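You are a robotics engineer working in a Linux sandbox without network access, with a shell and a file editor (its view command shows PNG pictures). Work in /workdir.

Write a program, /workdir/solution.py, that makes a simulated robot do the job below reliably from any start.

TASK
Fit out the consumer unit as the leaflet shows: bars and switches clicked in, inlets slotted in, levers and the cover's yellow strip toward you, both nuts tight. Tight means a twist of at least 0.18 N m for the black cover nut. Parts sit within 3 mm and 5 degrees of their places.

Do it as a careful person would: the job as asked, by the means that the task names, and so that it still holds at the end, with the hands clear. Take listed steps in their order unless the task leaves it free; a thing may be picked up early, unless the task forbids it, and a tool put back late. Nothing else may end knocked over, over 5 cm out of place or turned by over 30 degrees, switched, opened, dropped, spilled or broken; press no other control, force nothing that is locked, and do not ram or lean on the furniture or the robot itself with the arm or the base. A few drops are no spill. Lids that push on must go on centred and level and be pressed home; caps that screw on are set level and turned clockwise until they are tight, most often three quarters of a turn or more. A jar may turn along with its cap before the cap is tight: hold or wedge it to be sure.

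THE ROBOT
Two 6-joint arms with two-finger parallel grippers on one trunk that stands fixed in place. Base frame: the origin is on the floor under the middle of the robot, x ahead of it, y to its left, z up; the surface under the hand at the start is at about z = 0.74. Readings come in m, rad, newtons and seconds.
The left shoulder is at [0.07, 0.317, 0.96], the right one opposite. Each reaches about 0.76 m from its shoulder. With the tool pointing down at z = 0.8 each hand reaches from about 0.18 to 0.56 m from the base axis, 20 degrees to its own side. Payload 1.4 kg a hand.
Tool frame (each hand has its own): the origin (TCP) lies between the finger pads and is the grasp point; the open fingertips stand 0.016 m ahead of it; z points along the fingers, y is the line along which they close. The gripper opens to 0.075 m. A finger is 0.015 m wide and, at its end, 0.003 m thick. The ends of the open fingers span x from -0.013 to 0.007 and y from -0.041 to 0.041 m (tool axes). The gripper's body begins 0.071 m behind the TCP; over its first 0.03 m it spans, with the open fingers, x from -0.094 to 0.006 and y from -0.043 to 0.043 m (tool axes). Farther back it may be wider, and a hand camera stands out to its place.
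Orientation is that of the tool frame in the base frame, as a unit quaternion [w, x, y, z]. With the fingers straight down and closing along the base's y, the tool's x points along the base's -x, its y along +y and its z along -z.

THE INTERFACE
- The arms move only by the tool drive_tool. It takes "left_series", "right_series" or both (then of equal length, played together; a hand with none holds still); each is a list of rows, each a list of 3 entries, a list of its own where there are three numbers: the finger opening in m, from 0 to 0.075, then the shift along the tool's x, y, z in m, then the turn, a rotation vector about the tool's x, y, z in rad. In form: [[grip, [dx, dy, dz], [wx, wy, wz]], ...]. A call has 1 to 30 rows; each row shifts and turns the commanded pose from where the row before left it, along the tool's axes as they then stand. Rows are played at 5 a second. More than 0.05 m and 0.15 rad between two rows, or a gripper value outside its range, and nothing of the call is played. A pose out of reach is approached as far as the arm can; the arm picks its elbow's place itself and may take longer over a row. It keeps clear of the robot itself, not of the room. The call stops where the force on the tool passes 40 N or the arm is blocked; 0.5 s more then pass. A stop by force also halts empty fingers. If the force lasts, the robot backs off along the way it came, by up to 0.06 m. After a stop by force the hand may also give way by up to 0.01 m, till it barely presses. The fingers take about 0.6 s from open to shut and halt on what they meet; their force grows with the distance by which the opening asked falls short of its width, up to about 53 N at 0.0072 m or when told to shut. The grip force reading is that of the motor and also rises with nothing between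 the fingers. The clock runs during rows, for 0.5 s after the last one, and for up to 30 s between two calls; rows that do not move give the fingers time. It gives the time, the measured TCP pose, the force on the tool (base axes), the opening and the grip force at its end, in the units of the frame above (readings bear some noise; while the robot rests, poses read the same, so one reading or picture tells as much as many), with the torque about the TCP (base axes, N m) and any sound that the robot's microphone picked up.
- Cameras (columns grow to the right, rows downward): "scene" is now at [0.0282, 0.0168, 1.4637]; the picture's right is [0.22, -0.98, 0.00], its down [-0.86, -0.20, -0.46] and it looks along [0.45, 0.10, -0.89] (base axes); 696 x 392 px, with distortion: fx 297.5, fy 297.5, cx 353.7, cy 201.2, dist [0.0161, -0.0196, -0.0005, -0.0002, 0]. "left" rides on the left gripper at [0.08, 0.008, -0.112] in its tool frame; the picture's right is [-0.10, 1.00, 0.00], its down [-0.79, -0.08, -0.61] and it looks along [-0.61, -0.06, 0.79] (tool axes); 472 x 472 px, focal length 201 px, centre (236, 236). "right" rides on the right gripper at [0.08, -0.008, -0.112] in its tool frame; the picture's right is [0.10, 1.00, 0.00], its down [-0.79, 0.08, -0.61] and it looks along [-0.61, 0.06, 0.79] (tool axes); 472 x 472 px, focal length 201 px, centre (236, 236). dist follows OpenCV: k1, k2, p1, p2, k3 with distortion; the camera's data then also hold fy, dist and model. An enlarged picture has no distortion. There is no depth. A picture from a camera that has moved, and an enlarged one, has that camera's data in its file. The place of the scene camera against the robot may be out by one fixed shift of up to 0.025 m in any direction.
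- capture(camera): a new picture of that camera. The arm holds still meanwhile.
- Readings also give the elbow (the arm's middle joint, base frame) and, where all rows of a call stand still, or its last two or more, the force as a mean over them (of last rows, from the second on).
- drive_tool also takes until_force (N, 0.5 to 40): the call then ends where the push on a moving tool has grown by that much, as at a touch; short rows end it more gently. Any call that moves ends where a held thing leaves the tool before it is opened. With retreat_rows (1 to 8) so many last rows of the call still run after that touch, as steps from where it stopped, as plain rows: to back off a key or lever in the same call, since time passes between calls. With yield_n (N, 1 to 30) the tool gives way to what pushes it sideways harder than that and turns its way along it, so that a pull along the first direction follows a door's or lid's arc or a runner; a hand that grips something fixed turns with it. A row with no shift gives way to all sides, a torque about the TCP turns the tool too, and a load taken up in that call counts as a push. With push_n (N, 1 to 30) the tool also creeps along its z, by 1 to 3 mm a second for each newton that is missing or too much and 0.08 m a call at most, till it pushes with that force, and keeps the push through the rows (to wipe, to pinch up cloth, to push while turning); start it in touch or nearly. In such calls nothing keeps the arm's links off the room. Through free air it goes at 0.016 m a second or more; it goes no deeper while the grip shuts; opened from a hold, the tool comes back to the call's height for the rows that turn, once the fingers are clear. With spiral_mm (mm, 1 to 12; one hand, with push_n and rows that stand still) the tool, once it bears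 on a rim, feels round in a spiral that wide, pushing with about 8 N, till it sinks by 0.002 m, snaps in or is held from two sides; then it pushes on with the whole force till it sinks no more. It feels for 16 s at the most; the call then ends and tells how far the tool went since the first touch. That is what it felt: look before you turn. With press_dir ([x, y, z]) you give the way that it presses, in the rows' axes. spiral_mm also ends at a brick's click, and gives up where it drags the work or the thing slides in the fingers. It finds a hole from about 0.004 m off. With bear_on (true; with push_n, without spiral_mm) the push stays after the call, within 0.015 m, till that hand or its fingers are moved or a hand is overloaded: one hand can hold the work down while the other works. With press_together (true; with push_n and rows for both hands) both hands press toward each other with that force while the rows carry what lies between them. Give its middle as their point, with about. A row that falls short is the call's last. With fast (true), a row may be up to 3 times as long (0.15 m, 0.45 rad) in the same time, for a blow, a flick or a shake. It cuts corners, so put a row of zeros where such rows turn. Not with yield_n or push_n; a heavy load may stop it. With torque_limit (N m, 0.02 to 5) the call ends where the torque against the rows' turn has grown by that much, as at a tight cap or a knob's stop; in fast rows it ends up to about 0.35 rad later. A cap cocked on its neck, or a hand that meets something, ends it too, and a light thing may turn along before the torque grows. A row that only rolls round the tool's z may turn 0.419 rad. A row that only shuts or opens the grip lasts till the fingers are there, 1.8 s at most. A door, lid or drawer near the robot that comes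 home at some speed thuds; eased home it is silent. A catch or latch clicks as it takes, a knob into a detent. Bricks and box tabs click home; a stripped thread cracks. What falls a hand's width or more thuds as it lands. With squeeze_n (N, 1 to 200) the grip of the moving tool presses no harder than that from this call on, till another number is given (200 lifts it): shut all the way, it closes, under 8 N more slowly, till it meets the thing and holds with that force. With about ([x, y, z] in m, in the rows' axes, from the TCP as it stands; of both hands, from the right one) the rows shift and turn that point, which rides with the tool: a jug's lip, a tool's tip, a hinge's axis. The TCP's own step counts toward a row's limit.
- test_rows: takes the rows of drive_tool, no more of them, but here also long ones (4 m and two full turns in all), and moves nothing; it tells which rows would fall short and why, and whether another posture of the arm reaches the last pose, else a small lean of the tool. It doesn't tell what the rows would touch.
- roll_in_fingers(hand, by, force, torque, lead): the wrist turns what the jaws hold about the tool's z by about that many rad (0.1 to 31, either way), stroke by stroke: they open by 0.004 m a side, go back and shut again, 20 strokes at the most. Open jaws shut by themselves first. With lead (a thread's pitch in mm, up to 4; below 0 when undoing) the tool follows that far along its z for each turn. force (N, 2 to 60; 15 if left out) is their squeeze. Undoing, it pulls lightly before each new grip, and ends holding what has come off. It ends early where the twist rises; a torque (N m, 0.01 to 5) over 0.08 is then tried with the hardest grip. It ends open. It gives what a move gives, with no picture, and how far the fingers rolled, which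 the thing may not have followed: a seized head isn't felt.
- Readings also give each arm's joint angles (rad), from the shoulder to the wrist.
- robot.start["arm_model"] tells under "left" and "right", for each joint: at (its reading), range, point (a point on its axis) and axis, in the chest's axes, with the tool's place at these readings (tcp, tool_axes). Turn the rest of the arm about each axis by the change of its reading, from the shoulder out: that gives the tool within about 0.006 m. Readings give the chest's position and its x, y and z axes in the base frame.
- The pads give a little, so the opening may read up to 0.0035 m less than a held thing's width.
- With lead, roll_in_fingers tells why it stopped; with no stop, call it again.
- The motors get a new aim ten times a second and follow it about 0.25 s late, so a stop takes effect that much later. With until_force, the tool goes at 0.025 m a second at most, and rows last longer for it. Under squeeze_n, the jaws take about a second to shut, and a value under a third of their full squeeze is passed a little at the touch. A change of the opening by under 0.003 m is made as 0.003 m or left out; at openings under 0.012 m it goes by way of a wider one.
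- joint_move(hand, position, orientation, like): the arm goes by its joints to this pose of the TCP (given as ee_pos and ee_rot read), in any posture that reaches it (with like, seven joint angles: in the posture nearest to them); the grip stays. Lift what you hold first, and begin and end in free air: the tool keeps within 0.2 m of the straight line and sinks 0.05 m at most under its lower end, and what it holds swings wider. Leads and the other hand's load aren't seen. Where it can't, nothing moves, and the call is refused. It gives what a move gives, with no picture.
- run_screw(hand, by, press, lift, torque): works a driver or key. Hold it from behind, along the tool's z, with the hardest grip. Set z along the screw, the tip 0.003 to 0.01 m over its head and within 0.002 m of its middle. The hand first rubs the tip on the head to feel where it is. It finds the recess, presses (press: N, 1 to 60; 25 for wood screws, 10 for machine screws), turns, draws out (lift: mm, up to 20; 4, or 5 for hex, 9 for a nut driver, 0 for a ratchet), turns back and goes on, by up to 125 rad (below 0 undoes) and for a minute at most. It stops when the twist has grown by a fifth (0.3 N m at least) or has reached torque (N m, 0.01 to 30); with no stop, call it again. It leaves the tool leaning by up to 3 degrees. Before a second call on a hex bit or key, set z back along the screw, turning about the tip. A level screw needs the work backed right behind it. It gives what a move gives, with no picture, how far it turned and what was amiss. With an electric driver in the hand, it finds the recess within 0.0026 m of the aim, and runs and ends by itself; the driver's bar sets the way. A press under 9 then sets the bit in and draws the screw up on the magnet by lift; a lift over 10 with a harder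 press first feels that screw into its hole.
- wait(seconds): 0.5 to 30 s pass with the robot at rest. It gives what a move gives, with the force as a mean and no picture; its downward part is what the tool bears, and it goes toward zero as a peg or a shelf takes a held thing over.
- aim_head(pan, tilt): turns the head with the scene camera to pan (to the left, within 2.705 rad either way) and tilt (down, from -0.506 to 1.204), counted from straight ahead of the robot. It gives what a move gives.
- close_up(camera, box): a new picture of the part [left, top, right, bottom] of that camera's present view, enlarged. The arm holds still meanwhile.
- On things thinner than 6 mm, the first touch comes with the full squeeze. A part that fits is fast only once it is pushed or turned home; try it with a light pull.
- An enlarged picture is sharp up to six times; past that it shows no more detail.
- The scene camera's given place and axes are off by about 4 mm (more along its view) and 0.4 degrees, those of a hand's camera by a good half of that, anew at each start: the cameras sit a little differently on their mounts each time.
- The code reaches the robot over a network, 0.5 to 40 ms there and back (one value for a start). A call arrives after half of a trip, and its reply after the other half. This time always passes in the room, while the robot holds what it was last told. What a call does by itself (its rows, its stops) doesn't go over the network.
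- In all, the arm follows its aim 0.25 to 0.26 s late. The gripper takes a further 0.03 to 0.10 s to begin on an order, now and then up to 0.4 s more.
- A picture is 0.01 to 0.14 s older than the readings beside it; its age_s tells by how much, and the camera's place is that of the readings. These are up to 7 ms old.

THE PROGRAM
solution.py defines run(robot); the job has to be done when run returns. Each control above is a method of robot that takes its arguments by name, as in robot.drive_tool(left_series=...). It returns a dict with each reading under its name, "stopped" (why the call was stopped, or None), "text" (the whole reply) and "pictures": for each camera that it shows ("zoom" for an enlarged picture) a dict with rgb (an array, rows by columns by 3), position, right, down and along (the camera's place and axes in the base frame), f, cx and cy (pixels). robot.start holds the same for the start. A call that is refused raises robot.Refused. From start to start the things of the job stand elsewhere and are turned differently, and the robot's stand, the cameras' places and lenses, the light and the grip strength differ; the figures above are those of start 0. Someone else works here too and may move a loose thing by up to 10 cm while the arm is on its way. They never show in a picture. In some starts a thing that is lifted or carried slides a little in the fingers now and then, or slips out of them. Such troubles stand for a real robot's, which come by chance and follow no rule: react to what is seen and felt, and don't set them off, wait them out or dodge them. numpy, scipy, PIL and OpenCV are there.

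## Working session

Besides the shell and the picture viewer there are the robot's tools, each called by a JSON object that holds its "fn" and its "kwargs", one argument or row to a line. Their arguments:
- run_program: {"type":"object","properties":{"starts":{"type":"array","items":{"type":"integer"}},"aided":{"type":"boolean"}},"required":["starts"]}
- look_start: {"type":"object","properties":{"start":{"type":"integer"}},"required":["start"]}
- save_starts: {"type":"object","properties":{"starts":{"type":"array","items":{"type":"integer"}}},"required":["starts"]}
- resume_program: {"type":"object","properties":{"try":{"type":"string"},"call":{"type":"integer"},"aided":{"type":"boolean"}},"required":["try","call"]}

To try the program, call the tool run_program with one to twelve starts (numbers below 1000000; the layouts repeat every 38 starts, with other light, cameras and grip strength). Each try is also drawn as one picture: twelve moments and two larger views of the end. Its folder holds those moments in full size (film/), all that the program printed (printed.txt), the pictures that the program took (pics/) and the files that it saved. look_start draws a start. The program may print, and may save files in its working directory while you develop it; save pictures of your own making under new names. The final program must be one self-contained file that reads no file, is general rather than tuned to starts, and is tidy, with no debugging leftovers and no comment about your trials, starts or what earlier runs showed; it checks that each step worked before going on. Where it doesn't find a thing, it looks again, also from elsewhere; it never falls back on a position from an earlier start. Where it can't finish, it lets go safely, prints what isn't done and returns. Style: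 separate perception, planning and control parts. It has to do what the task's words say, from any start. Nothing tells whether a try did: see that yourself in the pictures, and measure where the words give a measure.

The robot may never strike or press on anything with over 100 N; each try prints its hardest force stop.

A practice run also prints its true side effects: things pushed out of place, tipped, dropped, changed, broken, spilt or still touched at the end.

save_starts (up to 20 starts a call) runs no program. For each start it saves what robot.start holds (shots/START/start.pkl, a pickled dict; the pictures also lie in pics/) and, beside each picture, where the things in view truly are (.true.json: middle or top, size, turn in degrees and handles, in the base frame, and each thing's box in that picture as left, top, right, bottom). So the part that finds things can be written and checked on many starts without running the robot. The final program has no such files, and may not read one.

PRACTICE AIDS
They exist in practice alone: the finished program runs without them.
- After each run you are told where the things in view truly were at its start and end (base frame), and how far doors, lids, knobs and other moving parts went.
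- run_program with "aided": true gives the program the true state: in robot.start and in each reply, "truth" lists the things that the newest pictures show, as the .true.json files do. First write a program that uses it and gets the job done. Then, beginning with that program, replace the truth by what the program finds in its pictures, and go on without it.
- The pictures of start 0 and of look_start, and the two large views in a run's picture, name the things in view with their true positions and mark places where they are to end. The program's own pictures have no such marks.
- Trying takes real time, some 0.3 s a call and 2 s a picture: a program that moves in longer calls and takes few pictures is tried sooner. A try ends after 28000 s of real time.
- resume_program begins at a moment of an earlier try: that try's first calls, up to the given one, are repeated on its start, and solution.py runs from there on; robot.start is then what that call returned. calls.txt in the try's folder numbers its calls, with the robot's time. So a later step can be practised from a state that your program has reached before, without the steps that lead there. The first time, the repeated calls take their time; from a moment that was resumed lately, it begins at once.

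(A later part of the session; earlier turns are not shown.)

{"fn": "run_program", "kwargs": {
  "starts": [58,59,64,65,66,67,68,69]
}}

```text
start 58: the program ran to its end; ended at 1990 s after 1081 calls; force stops 0; side effects: none; picture: runs/043_start58/film.png
truly, at the start (base frame, m): cable inlet middle [0.615, 0.277, 0.758], turned -22.0 degrees; cable inlet middle [0.369, -0.111, 0.758], turned 71.0 degrees; cable inlet middle [0.352, -0.01, 0.758], turned 99.0 degrees; cable inlet middle [0.391, 0.108, 0.758], turned 16.0 degrees; white front cover middle [0.508, -0.434, 0.763], turned 95.0 degrees; red main switch middle [0.369, 0.284, 0.758], turned 163.0 degrees; blue earth leakage switch middle [0.727, 0.272, 0.758], turned -86.0 degrees; narrow circuit breaker middle [0.621, 0.223, 0.776], turned -102.0 degrees; narrow circuit breaker middle [0.518, 0.394, 0.776], turned -105.0 degrees; narrow circuit breaker middle [0.518, 0.352, 0.776], turned -93.0 degrees; blue earth leakage switch middle [0.497, 0.486, 0.758], turned -169.0 degrees; narrow circuit breaker middle [0.516, 0.273, 0.776], turned -84.0 degrees; narrow circuit breaker middle [0.497, 0.229, 0.776], turned -90.0 degrees; narrow circuit breaker middle [0.518, 0.187, 0.776], turned -97.0 degrees; green earth bar middle [0.649, 0.433, 0.746], turned -87.0 degrees; blue neutral bar middle [0.426, 0.381, 0.746], turned -91.0 degrees
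truly, at the end (base frame, m): cable inlet middle [0.63, 0.04, 0.762], turned 87.0 degrees; cable inlet middle [0.625, -0.072, 0.762], turned 87.0 degrees; white front cover middle [0.546, -0.041, 0.785], turned -92.0 degrees; red main switch middle [0.55, 0.051, 0.782], turned -92.0 degrees; blue earth leakage switch middle [0.545, -0.077, 0.783], turned -92.0 degrees; narrow circuit breaker middle [0.542, -0.14, 0.783], turned -92.0 degrees; narrow circuit breaker middle [0.546, -0.05, 0.783], turned -93.0 degrees; narrow circuit breaker middle [0.544, -0.104, 0.783], turned -92.0 degrees; blue earth leakage switch middle [0.549, 0.014, 0.783], turned -93.0 degrees; narrow circuit breaker middle [0.547, -0.031, 0.783], turned -93.0 degrees; narrow circuit breaker middle [0.548, -0.013, 0.783], turned -93.0 degrees; narrow circuit breaker middle [0.543, -0.122, 0.783], turned -93.0 degrees; black cover nut middle [0.541, -0.178, 0.809], turned 82.0 degrees; black cover nut middle [0.552, 0.097, 0.809], turned -163.0 degrees
The consumer unit is fitted out.

start 59: the program ran to its end; ended at 1781 s after 995 calls; force stops 0; side effects: none; picture: runs/043_start59/film.png
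truly, at the start (base frame, m): cable inlet middle [0.301, -0.112, 0.758], turned -14.0 degrees; cable inlet middle [0.421, 0.297, 0.758], turned -144.0 degrees; cable inlet middle [0.364, -0.114, 0.758], turned 162.0 degrees; cable inlet middle [0.403, 0.005, 0.758], turned 53.0 degrees; white front cover middle [0.51, -0.457, 0.763], turned 83.0 degrees; red main switch middle [0.763, 0.368, 0.758], turned 65.0 degrees; blue earth leakage switch middle [0.671, 0.283, 0.776], turned -101.0 degrees; narrow circuit breaker middle [0.65, 0.173, 0.776], turned -108.0 degrees; narrow circuit breaker middle [0.604, 0.357, 0.776], turned -99.0 degrees; narrow circuit breaker middle [0.562, 0.31, 0.776], turned -106.0 degrees; blue earth leakage switch middle [0.654, 0.089, 0.758], turned 147.0 degrees; narrow circuit breaker middle [0.541, 0.255, 0.776], turned -82.0 degrees; narrow circuit breaker middle [0.372, 0.141, 0.776], turned -66.0 degrees; narrow circuit breaker middle [0.472, 0.151, 0.776], turned -92.0 degrees; green earth bar middle [0.291, 0.066, 0.746], turned 94.0 degrees; blue neutral bar middle [0.461, 0.474, 0.746], turned -85.0 degrees
truly, at the end (base frame, m): cable inlet middle [0.593, -0.043, 0.762], turned -96.0 degrees; cable inlet middle [0.598, 0.012, 0.762], turned -95.0 degrees; cable inlet middle [0.588, -0.099, 0.762], turned 84.0 degrees; cable inlet middle [0.583, -0.154, 0.762], turned 85.0 degrees; white front cover middle [0.511, -0.064, 0.785], turned -95.0 degrees; red main switch middle [0.519, 0.027, 0.783], turned -95.0 degrees; blue earth leakage switch middle [0.515, -0.01, 0.783], turned -95.0 degrees; narrow circuit breaker middle [0.502, -0.164, 0.783], turned -95.0 degrees; narrow circuit breaker middle [0.504, -0.146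, 0.783], turned -95.0 degrees; narrow circuit breaker middle [0.505, -0.127, 0.783], turned -95.0 degrees; blue earth leakage switch middle [0.508, -0.1, 0.783], turned -95.0 degrees; narrow circuit breaker middle [0.51, -0.073, 0.783], turned -95.0 degrees; narrow circuit breaker middle [0.513, -0.037, 0.783], turned -95.0 degrees; narrow circuit breaker middle [0.512, -0.055, 0.783], turned -95.0 degrees; green earth bar middle [0.452, 0.021, 0.756], turned 85.0 degrees; blue neutral bar middle [0.445, -0.058, 0.756], turned 85.0 degrees
The consumer unit is fitted out.

start 64: the program ran to its end; ended at 1922 s after 1067 calls; force stops 0; side effects: none; picture: runs/043_start64/film.png
truly, at the start (base frame, m): cable inlet middle [0.297, 0.103, 0.758], turned -137.0 degrees; cable inlet middle [0.361, 0.076, 0.758], turned -115.0 degrees; cable inlet middle [0.308, -0.073, 0.758], turned 143.0 degrees; cable inlet middle [0.33, -0.242, 0.758], turned -73.0 degrees; white front cover middle [0.549, -0.468, 0.763], turned 177.0 degrees; red main switch middle [0.694, 0.397, 0.758], turned 40.0 degrees; blue earth leakage switch middle [0.642, 0.268, 0.758], turned -114.0 degrees; narrow circuit breaker middle [0.598, 0.107, 0.776], turned -94.0 degrees; narrow circuit breaker middle [0.554, 0.382, 0.776], turned -115.0 degrees; narrow circuit breaker middle [0.4, 0.318, 0.776], turned -108.0 degrees; blue earth leakage switch middle [0.426, 0.435, 0.758], turned 151.0 degrees; narrow circuit breaker middle [0.523, 0.275, 0.776], turned -94.0 degrees; narrow circuit breaker middle [0.468, 0.206, 0.776], turned -121.0 degrees; narrow circuit breaker middle [0.573, 0.175, 0.776], turned -77.0 degrees; green earth bar middle [0.322, 0.002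, 0.746], turned -99.0 degrees; blue neutral bar middle [0.325, 0.188, 0.746], turned -39.0 degrees
truly, at the end (base frame, m): cable inlet middle [0.593, -0.003, 0.762], turned -91.0 degrees; white front cover middle [0.511, -0.084, 0.785], turned -91.0 degrees; red main switch middle [0.513, 0.005, 0.783], turned -91.0 degrees; blue earth leakage switch middle [0.511, -0.122, 0.783], turned -91.0 degrees; narrow circuit breaker middle [0.51, -0.186, 0.783], turned -92.0 degrees; narrow circuit breaker middle [0.51, -0.149, 0.783], turned -91.0 degrees; narrow circuit breaker middle [0.512, -0.058, 0.783], turned -91.0 degrees; blue earth leakage switch middle [0.513, -0.031, 0.783], turned -91.0 degrees; narrow circuit breaker middle [0.511, -0.095, 0.783], turned -91.0 degrees; narrow circuit breaker middle [0.512, -0.077, 0.783], turned -91.0 degrees; narrow circuit breaker middle [0.51, -0.167, 0.783], turned -91.0 degrees; blue neutral bar middle [0.446, -0.084, 0.756], turned -92.0 degrees; black cover nut middle [0.509, -0.224, 0.809], turned 80.0 degrees; black cover nut middle [0.514, 0.052, 0.809], turned 86.0 degrees
The consumer unit is fitted out.

start 65: the program ran to its end; ended at 1643 s after 945 calls; force stops 0; side effects: none; picture: runs/043_start65/film.png
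truly, at the start (base frame, m): cable inlet middle [0.279, 0.171, 0.758], turned -99.0 degrees; cable inlet middle [0.299, 0.029, 0.758], turned -140.0 degrees; cable inlet middle [0.24, -0.049, 0.758], turned 92.0 degrees; cable inlet middle [0.346, -0.038, 0.758], turned -100.0 degrees; white front cover middle [0.482, -0.379, 0.763], turned 157.0 degrees; red main switch middle [0.315, 0.53, 0.758], turned 93.0 degrees; blue earth leakage switch middle [0.534, 0.55, 0.758], turned 167.0 degrees; narrow circuit breaker middle [0.482, 0.283, 0.776], turned -85.0 degrees; narrow circuit breaker middle [0.377, 0.463, 0.776], turned -94.0 degrees; narrow circuit breaker middle [0.336, 0.389, 0.776], turned -82.0 degrees; blue earth leakage switch middle [0.489, 0.393, 0.758], turned 31.0 degrees; narrow circuit breaker middle [0.275, 0.255, 0.776], turned -52.0 degrees; narrow circuit breaker middle [0.38, 0.281, 0.776], turned -100.0 degrees; narrow circuit breaker middle [0.379, 0.231, 0.776], turned -85.0 degrees; green earth bar middle [0.208, 0.093, 0.746], turned 95.0 degrees; blue neutral bar middle [0.193, 0.442, 0.746], turned -117.0 degrees
truly, at the end (base frame, m): cable inlet middle [0.517, 0.12, 0.762], turned -82.0 degrees; cable inlet middle [0.532, 0.009, 0.762], turned -82.0 degrees; cable inlet middle [0.54, -0.046, 0.762], turned -82.0 degrees; white front cover middle [0.449, 0.027, 0.785], turned -82.0 degrees; red main switch middle [0.437, 0.117, 0.783], turned -82.0 degrees; blue earth leakage switch middle [0.442, 0.081, 0.783], turned -82.0 degrees; narrow circuit breaker middle [0.45, 0.017, 0.783], turned -83.0 degrees; narrow circuit breaker middle [0.463, -0.073, 0.783], turned -83.0 degrees; narrow circuit breaker middle [0.46,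 -0.055, 0.783], turned -82.0 degrees; blue earth leakage switch middle [0.454, -0.01, 0.783], turned -82.0 degrees; narrow circuit breaker middle [0.448, 0.035, 0.783], turned -83.0 degrees; narrow circuit breaker middle [0.458, -0.037, 0.783], turned -82.0 degrees; narrow circuit breaker middle [0.445, 0.054, 0.783], turned -83.0 degrees; blue neutral bar middle [0.395, -0.062, 0.756], turned -82.0 degrees; blue neutral bar middle [0.384, 0.018, 0.756], turned -82.0 degrees; black cover nut middle [0.468, -0.11, 0.809], turned 4.0 degrees
The consumer unit is fitted out.

start 66: the program ran to its end; ended at 1808 s after 976 calls; force stops 0; side effects: none; picture: runs/043_start66/film.png
truly, at the start (base frame, m): cable inlet middle [0.661, 0.179, 0.758], turned 12.0 degrees; cable inlet middle [0.37, 0.087, 0.758], turned 17.0 degrees; cable inlet middle [0.39, -0.184, 0.758], turned 36.0 degrees; cable inlet middle [0.322, -0.255, 0.758], turned -11.0 degrees; white front cover middle [0.485, -0.463, 0.763], turned 178.0 degrees; red main switch middle [0.357, 0.263, 0.758], turned -124.0 degrees; blue earth leakage switch middle [0.745, 0.262, 0.758], turned -142.0 degrees; narrow circuit breaker middle [0.731, 0.059, 0.776], turned -111.0 degrees; narrow circuit breaker middle [0.495, 0.316, 0.776], turned -81.0 degrees; narrow circuit breaker middle [0.543, 0.273, 0.776], turned -95.0 degrees; blue earth leakage switch middle [0.521, 0.453, 0.758], turned -106.0 degrees; narrow circuit breaker middle [0.528, 0.23, 0.776], turned -98.0 degrees; narrow circuit breaker middle [0.532, 0.182, 0.776], turned -103.0 degrees; narrow circuit breaker middle [0.465, 0.117, 0.776], turned -121.0 degrees; green earth bar middle [0.655, 0.336, 0.746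], turned -104.0 degrees; blue neutral bar middle [0.422, 0.413, 0.746], turned 162.0 degrees
truly, at the end (base frame, m): cable inlet middle [0.624, -0.015, 0.762], turned 90.0 degrees; white front cover middle [0.544, -0.099, 0.785], turned -90.0 degrees; red main switch middle [0.543, -0.008, 0.783], turned -90.0 degrees; blue earth leakage switch middle [0.543, -0.135, 0.783], turned -90.0 degrees; narrow circuit breaker middle [0.543, -0.199, 0.783], turned -90.0 degrees; narrow circuit breaker middle [0.543, -0.09, 0.783], turned -90.0 degrees; narrow circuit breaker middle [0.543, -0.181, 0.783], turned -90.0 degrees; blue earth leakage switch middle [0.543, -0.044, 0.783], turned -90.0 degrees; narrow circuit breaker middle [0.543, -0.108, 0.783], turned -90.0 degrees; narrow circuit breaker middle [0.543, -0.163, 0.783], turned -90.0 degrees; narrow circuit breaker middle [0.543, -0.072, 0.783], turned -90.0 degrees; blue neutral bar middle [0.477, -0.099, 0.756], turned 90.0 degrees; black cover nut middle [0.543, 0.039, 0.809], turned -93.0 degrees; black cover nut middle [0.543, -0.237, 0.809], turned 108.0 degrees
The consumer unit is fitted out.

start 67: the program ran to its end; ended at 1838 s after 1030 calls; force stops 0; side effects: none; picture: runs/043_start67/film.png
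truly, at the start (base frame, m): cable inlet middle [0.316, -0.165, 0.758], turned 148.0 degrees; cable inlet middle [0.646, -0.122, 0.758], turned 93.0 degrees; cable inlet middle [0.298, -0.064, 0.758], turned 44.0 degrees; cable inlet middle [0.269, -0.215, 0.758], turned -151.0 degrees; white front cover middle [0.409, -0.481, 0.763], turned 1.0 degrees; red main switch middle [0.478, 0.398, 0.758], turned 106.0 degrees; blue earth leakage switch middle [0.727, 0.255, 0.758], turned -173.0 degrees; narrow circuit breaker middle [0.595, -0.004, 0.776], turned -100.0 degrees; narrow circuit breaker middle [0.534, 0.249, 0.776], turned -112.0 degrees; narrow circuit breaker middle [0.406, 0.193, 0.776], turned -75.0 degrees; blue earth leakage switch middle [0.634, 0.138, 0.758], turned 50.0 degrees; narrow circuit breaker middle [0.514, 0.174, 0.776], turned -108.0 degrees; narrow circuit breaker middle [0.5, 0.126, 0.776], turned -85.0 degrees; narrow circuit breaker middle [0.482, 0.042, 0.776], turned -81.0 degrees; green earth bar middle [0.564, 0.334, 0.746], turned 103.0 degrees; blue neutral bar middle [0.412, 0.331, 0.746], turned -7.0 degrees
truly, at the end (base frame, m): cable inlet middle [0.552, -0.268, 0.762], turned 80.0 degrees; white front cover middle [0.49, -0.171, 0.785], turned -100.0 degrees; red main switch middle [0.505, -0.082, 0.783], turned -100.0 degrees; blue earth leakage switch middle [0.482, -0.208, 0.783], turned -101.0 degrees; narrow circuit breaker middle [0.471, -0.27, 0.783], turned -100.0 degrees; narrow circuit breaker middle [0.477, -0.234, 0.783], turned -101.0 degrees; narrow circuit breaker middle [0.49, -0.163, 0.783], turned -101.0 degrees; blue earth leakage switch middle [0.499, -0.118, 0.783], turned -100.0 degrees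; narrow circuit breaker middle [0.487, -0.181, 0.783], turned -101.0 degrees; narrow circuit breaker middle [0.474, -0.252, 0.783], turned -101.0 degrees; narrow circuit breaker middle [0.494, -0.145, 0.783], turned -101.0 degrees; green earth bar middle [0.438, -0.081, 0.756], turned -100.0 degrees; blue neutral bar middle [0.409, -0.239, 0.756], turned 79.0 degrees; blue neutral bar middle [0.424, -0.16, 0.756], turned 79.0 degrees; black cover nut middle [0.464, -0.308, 0.809], turned 50.0 degrees; black cover nut middle [0.513, -0.036, 0.809], turned 68.0 degrees
The consumer unit is fitted out.

start 68: the program ran to its end; ended at 1799 s after 1034 calls; force stops 0; side effects: none; picture: runs/043_start68/film.png
truly, at the start (base frame, m): cable inlet middle [0.319, 0.197, 0.758], turned 127.0 degrees; cable inlet middle [0.36, -0.154, 0.758], turned 76.0 degrees; cable inlet middle [0.417, 0.114, 0.758], turned -9.0 degrees; cable inlet middle [0.368, -0.341, 0.758], turned 175.0 degrees; white front cover middle [0.443, -0.557, 0.763], turned -29.0 degrees; red main switch middle [0.653, 0.353, 0.758], turned -97.0 degrees; blue earth leakage switch middle [0.602, 0.221, 0.776], turned -88.0 degrees; narrow circuit breaker middle [0.619, 0.06, 0.776], turned -130.0 degrees; narrow circuit breaker middle [0.502, 0.268, 0.776], turned -100.0 degrees; narrow circuit breaker middle [0.463, 0.224, 0.776], turned -90.0 degrees; blue earth leakage switch middle [0.714, 0.188, 0.758], turned 161.0 degrees; narrow circuit breaker middle [0.479, 0.166, 0.776], turned -86.0 degrees; narrow circuit breaker middle [0.514, 0.115, 0.776], turned -92.0 degrees; narrow circuit breaker middle [0.446, 0.058, 0.776], turned -92.0 degrees; green earth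 bar middle [0.36, 0.297, 0.746], turned -81.0 degrees; blue neutral bar middle [0.346, 0.079, 0.746], turned 89.0 degrees
truly, at the end (base frame, m): cable inlet middle [0.58, -0.187, 0.762], turned 85.0 degrees; cable inlet middle [0.576, -0.242, 0.762], turned 85.0 degrees; cable inlet middle [0.585, -0.131, 0.762], turned 85.0 degrees; white front cover middle [0.504, -0.153, 0.785], turned -95.0 degrees; red main switch middle [0.51, -0.062, 0.783], turned -95.0 degrees; blue earth leakage switch middle [0.507, -0.098, 0.783], turned -95.0 degrees; narrow circuit breaker middle [0.494, -0.252, 0.783], turned -95.0 degrees; narrow circuit breaker middle [0.497, -0.216, 0.783], turned -95.0 degrees; narrow circuit breaker middle [0.503, -0.143, 0.783], turned -95.0 degrees; blue earth leakage switch middle [0.5, -0.188, 0.783], turned -95.0 degrees; narrow circuit breaker middle [0.502, -0.161, 0.783], turned -95.0 degrees; narrow circuit breaker middle [0.496, -0.234, 0.783], turned -95.0 degrees; narrow circuit breaker middle [0.505, -0.125, 0.783], turned -95.0 degrees; green earth bar middle [0.443, -0.067, 0.756], turned 85.0 degrees; blue neutral bar middle [0.437, -0.147, 0.756], turned 85.0 degrees; blue neutral bar middle [0.43, -0.227, 0.756], turned 85.0 degrees
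The consumer unit is fitted out.

start 69: the program ran to its end; ended at 2050 s after 1131 calls; force stops 0; side effects: none; picture: runs/043_start69/film.png
truly, at the start (base frame, m): cable inlet middle [0.414, -0.012, 0.758], turned 78.0 degrees; cable inlet middle [0.424, -0.134, 0.758], turned -72.0 degrees; cable inlet middle [0.604, -0.283, 0.758], turned -43.0 degrees; cable inlet middle [0.715, -0.211, 0.758], turned -153.0 degrees; white front cover middle [0.475, -0.426, 0.763], turned 102.0 degrees; red main switch middle [0.609, 0.433, 0.758], turned -164.0 degrees; blue earth leakage switch middle [0.34, 0.2, 0.758], turned 168.0 degrees; narrow circuit breaker middle [0.691, 0.175, 0.776], turned -83.0 degrees; narrow circuit breaker middle [0.472, 0.355, 0.776], turned -78.0 degrees; narrow circuit breaker middle [0.491, 0.304, 0.776], turned -85.0 degrees; blue earth leakage switch middle [0.631, 0.247, 0.758], turned 78.0 degrees; narrow circuit breaker middle [0.442, 0.241, 0.776], turned -71.0 degrees; narrow circuit breaker middle [0.486, 0.195, 0.776], turned -83.0 degrees; narrow circuit breaker middle [0.52, 0.157, 0.776], turned -91.0 degrees; green earth bar middle [0.429, 0.471, 0.746], turned 147.0 degrees; blue neutral bar middle [0.309, 0.359, 0.746], turned 89.0 degrees
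truly, at the end (base frame, m): cable inlet middle [0.625, 0.04, 0.762], turned 99.0 degrees; cable inlet middle [0.634, -0.015, 0.762], turned -81.0 degrees; white front cover middle [0.559, -0.055, 0.785], turned -81.0 degrees; red main switch middle [0.544, 0.034, 0.783], turned -81.0 degrees; blue earth leakage switch middle [0.55, -0.002, 0.782], turned -81.0 degrees; narrow circuit breaker middle [0.576, -0.155, 0.783], turned -81.0 degrees; narrow circuit breaker middle [0.561, -0.065, 0.783], turned -80.0 degrees; narrow circuit breaker middle [0.57, -0.119, 0.783], turned -81.0 degrees; blue earth leakage switch middle [0.565, -0.092, 0.783], turned -81.0 degrees; narrow circuit breaker middle [0.555, -0.029, 0.783], turned -80.0 degrees; narrow circuit breaker middle [0.558, -0.047, 0.783], turned -80.0 degrees; narrow circuit breaker middle [0.573, -0.137, 0.783], turned -81.0 degrees; green earth bar middle [0.481, 0.012, 0.756], turned -81.0 degrees; blue neutral bar middle [0.494, -0.067, 0.756], turned -81.0 degrees; blue neutral bar middle [0.507, -0.146, 0.756], turned -81.0 degrees; black cover nut middle [0.582, -0.192, 0.809], turned -141.0 degrees
The consumer unit is fitted out.
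```

```bash
cd /workdir/dev; python3 sm.py 043; python3 -c "
import cv2
i=cv2.imread('/workdir/runs/043_start59/film.png'); print(i.shape)"
```

```text
043_start58 1:llL. 2:lR. 3:llR. 4:L. 5:R. 6:rR. 7:lR. 8:lL. 9:lR.{ 437 heard: snap, pop ['heard'} 10:L.. 11:lR. 12:lR. 13:lR. 14:lR. 15:lR. 16:lR. 17:R. 18:L.S''''''''''''''''!!'! 19:lR.S''''''''''''''!!!!'' T 2247
043_start59 1:rrL. 2:lL. 3:llR. 4:L. 5:R. 6:R. 7:R. 8:llL. 9:lR. 10:R. 11:R. 12:lR. 13:lR. 14:lR. 15:lR. 16:lR. 17:R. 18:L..S'''''''''''''''!!' 19:lR.S''''''''''!!' T 2065
043_start64 1:rrL. 2:rR. 3:rR. 4:L.. 5:R. 6:R.. 7:R. 8:lllrrL. 9:lR. 10:lR.. 11:lR. 12:lR. 13:lR. 14:lR. 15:lR. 16:lR. 17:R. 18:L.S''''''''''''''''' 19:lR.S''''''''''!!!!! T 2154
043_start65 1:ll[146@59 earth bar is not where it should be]llL. 2:rrR. 3:llL. 4:L. 5:L.. 6:L. 7:R. 8:lL. 9:lL. 10:L. 11:L. 12:L. 13:lR. 14:L. 15:L. 16:lR. 17:R. 18:L..S'''''''''''' 19:lR.S''''''''''!!! T 2019
043_start66 1:lR. 2:rR. 3:llR. 4:R. 5:R. 6:R. 7:lR. 8:R. 9:lR. 10:R. 11:lR. 12:lR. 13:llR. 14:R. 15:lR. 16:lR. 17:R. 18:L..S''''''''''''''''''!!!' 19:R.S'''''''''''''''' T 2092
043_start67 1:lrR. 2:lR. 3:llR. 4:R. 5:R. 6:R. 7:R. 8:lR. 9:llR. 10:R. 11:lR. 12:lR. 13:l[1111@551 fingers did not get round leakage switch]llR. 14:R. 15:lR. 16:lR. 17:R. 18:R.S''''''''''''''''!!! 19:R.S''''''''''!!'! T 2146
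043_start68 1:llR. 2:llR. 3:llR. 4:R. 5:R. 6:R.... 7:R. 8:lR. 9:lR. 10:R. 11:lR. 12:lR. 13:lR. 14:lR. 15:lR. 16:lR. 17:R. 18:R.S''''''''''''''''!!!! 19:R.S''''''''''!!!!! T 2111
043_start69 1:llL. 2:llR. 3:llR. 4:L. 5:R. 6:R. 7:rR.. 8:lL. 9:lR. 10:L. 11:L. 12:lR. 13:l~llR.. 14:lR. 15:lR. 16:lR.. 17:R. 18:L.S''''''''''''''''''' 19:lR.S''''''''''''''''!!''' T 2259
(1000, 1280, 3)
```

View /workdir/runs/043_start59/film.png

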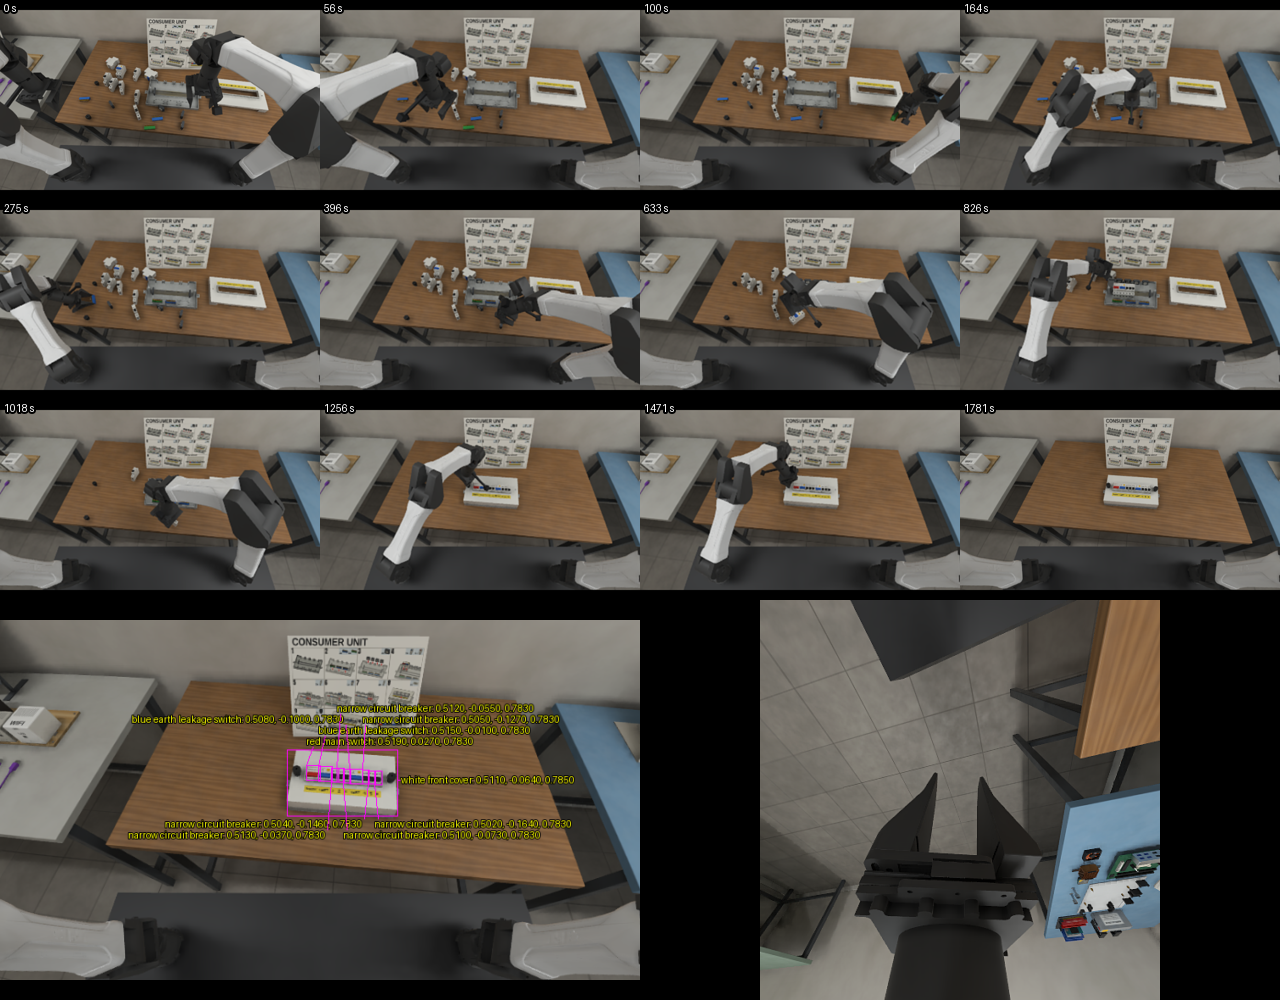

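```bash
cd /workdir; for r in 043_start64 043_start65 043_start66 043_start69; do echo $r; grep -E "twist|stroke" runs/$r/log.txt | sed 's/  */ /g; s/\[ /[/g' | awk '/stroke/{if(n)for(i=n-5;i<n;i++)print a[i]; n=0; print; next}{a[n++]=$0}END{for(i=n-5;i<n;i++)print a[i]}' | cut -c1-120; done
```

```text
4:5) 3 breakers 6) RCD 7) 3 breakers 8) cover (yellow strip toward robot) 9) 2 nuts on posts. Levers toward robot.
5:Truth lists only 16 things (no nuts, no base, only one of the 2 blue bars). shots/N = saved starts 0..39; dev/truth.py; dev/mont.py (montage).
043_start64
1570 stroke left 11 tilt 25
1783 twist False 10 h 1.41 [-0.4 0.2 -0.9 0.2 0.0 -0.4] [-5.5 1.8 0.9] 0.03 23.60
1800 twist False 10 h 1.06 [0.2 0.2 -0.5 0.3 0.2 -0.1] [-6.3 1.6 -0.6] 0.04 23.60
1819 twist False 10 h 0.70 [-1.7 0.2 0.8 -0.2 0.1 -2.5] [-6.3 0.7 2.4] 0.43 24.30
1841 twist False 10 h 0.60 [-0.7 0.0 -0.5 -0.6 -0.2 -2.7] [-3.9 1.0 0.6] 0.50 23.90
1864 twist False 10 h 0.52 [-2.3 0.1 0.1 -0.4 -0.0 -2.4] [-5.8 0.4 1.7] 0.39 23.90
1933 stroke right 15 tilt 10
2120 twist True 7 h -0.26 [-4.3 0.0 0.4 0.7 -0.8 4.2] [1.3 -0.1 2.8] -0.06 23.20
2128 twist True 0 h -0.53 [-1.8 -0.7 0.8 0.2 -0.1 1.4] [0.8 0.5 0.4] -0.07 23.20
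2134 twist True 0 h -0.53 [-2.3 -0.1 2.2 0.2 -0.2 2.7] [3.6 0.1 1.0] -0.13 23.60
2140 twist True 0 h -0.56 [-1.6 -0.7 2.8 0.1 -0.1 2.3] [1.3 0.0 1.3] -0.07 23.60
2146 twist True 0 h -0.53 [-2.1 -0.5 1.9 0.6 0.2 3.1] [0.9 0.4 0.5] -0.06 23.60
043_start65
1425 stroke left 15 tilt 0
1594 twist False 14 h 1.80 [0.2 -0.3 1.0 0.0 0.1 -0.9] [2.3 -1.4 0.5] 0.04 24.00
1616 twist False 14 h 1.29 [-0.1 -0.2 -0.1 -0.0 0.3 -0.8] [3.9 -1.2 1.6] 0.03 23.50
1639 twist False 14 h 0.88 [0.3 -0.1 0.8 0.0 0.1 -0.9] [3.3 -0.8 1.3] 0.09 23.20
1664 twist False 14 h 0.40 [-1.0 -0.2 0.4 -0.2 -0.1 -2.6] [3.7 -2.4 -0.1] 0.25 24.00
1691 twist False 14 h 0.18 [-1.7 -0.4 1.0 -0.1 -0.3 -2.5] [1.5 -0.1 0.0] 0.35 23.80
1762 stroke right 15 tilt 10
1932 twist False 14 h 1.20 [-0.1 0.3 -2.5 -0.1 -0.1 -0.6] [-2.7 0.3 2.7] 0.02 24.00
1954 twist False 14 h 0.70 [-0.1 -0.4 -3.6 -0.1 -0.3 -0.4] [-2.6 -1.1 1.8] 0.11 23.50
1973 twist True 11 h 0.32 [-16.3 3.2 0.1 -0.9 -3.2 -1.2] [2.1 -0.4 -0.2] 0.02 0.00
1991 twist True 9 h 0.18 [-21.6 4.4 1.0 -0.7 -4.5 4.6] [0.9 -0.7 -0.5] 0.01 0.00
2008 twist True 9 h 0.07 [-17.6 1.6 1.3 -0.4 -3.2 4.7] [2.1 -0.8 0.8] 0.02 0.00
043_start66
1394 stroke left 9 tilt 35
1670 twist False 8 h 0.45 [-0.8 -0.4 1.2 -0.6 -0.2 -1.0] [-6.0 1.3 1.2] 0.14 24.10
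1681 twist True 1 h 0.17 [-0.6 -0.8 0.2 -3.3 -0.6 -5.8] [-1.5 2.6 -3.5] -0.07 23.40
1690 twist True 1 h 0.14 [-1.5 -0.8 -0.5 -2.8 -0.7 -5.5] [-4.3 4.3 -4.1] -0.06 23.40
1699 twist True 1 h 0.11 [-1.2 0.1 -0.2 1.1 -0.8 0.2] [-3.4 3.5 -1.7] -0.04 23.40
1715 twist False 8 h 0.05 [-1.3 -0.2 -1.4 -0.6 0.2 -1.0] [-6.2 1.5 1.0] 0.11 23.40
1776 stroke right 12 tilt 20
1996 twist False 11 h 1.16 [-0.4 0.3 0.5 0.1 -0.2 -0.2] [-3.0 -1.0 -0.2] 0.08 24.10
2014 twist False 11 h 0.91 [0.1 0.7 -0.2 -0.0 -0.2 -0.4] [-4.1 -1.0 0.5] 0.05 23.40
2037 twist False 11 h 0.50 [-0.6 0.0 0.3 -0.4 -0.7 -2.6] [-7.3 -2.5 0.4] 0.47 23.40
2058 twist False 11 h 0.31 [-1.0 -0.2 0.5 -0.1 -0.7 -2.1] [-4.7 -3.2 0.7] 0.37 23.40
2081 twist False 11 h 0.22 [-0.6 0.3 0.1 0.0 -0.5 -2.0] [-2.2 -0.9 0.1] 0.32 23.40
043_start69
1590 stroke left 10 tilt 35
1814 twist False 9 h 1.17 [0.6 0.0 1.4 0.3 0.2 -0.3] [-4.7 1.2 0.0] 0.02 23.60
1827 twist False 9 h 0.87 [-0.5 1.0 -0.1 -0.4 0.1 -0.8] [-5.8 0.9 1.5] 0.12 24.20
1849 twist False 9 h 0.64 [0.0 0.1 0.2 -0.4 0.6 -1.7] [-7.0 0.4 0.3] 0.29 24.20
1870 twist False 9 h 0.50 [-1.7 0.5 -0.5 -0.7 0.2 -2.0] [-3.2 -0.3 2.0] 0.29 24.20
1893 twist False 9 h 0.45 [0.3 0.6 -0.2 -0.4 0.4 -1.9] [-5.7 0.3 0.5] 0.37 24.20
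1960 stroke right 10 tilt 30
2195 twist True 3 h 0.09 [-0.7 -1.2 1.5 -2.7 -1.0 -6.0] [-3.9 -0.2 -2.7] -0.08 23.60
2203 twist True 0 h -0.01 [-2.9 0.2 -0.6 3.8 -0.3 4.5] [-5.4 -0.8 -3.2] -0.01 23.20
2217 twist False 9 h -0.05 [-0.9 -0.2 -1.0 -0.2 0.5 -1.5] [-6.0 -3.7 0.0] 0.26 24.20
2235 twist False 9 h -0.09 [-0.2 -0.1 -0.7 -0.4 0.3 -1.9] [2.5 0.6 1.9] 0.33 24.20
2248 twist False 9 h -0.11 [-2.2 -0.1 -0.6 -0.7 0.2 -2.2] [-2.6 -3.3 0.9] 0.36 24.20
```

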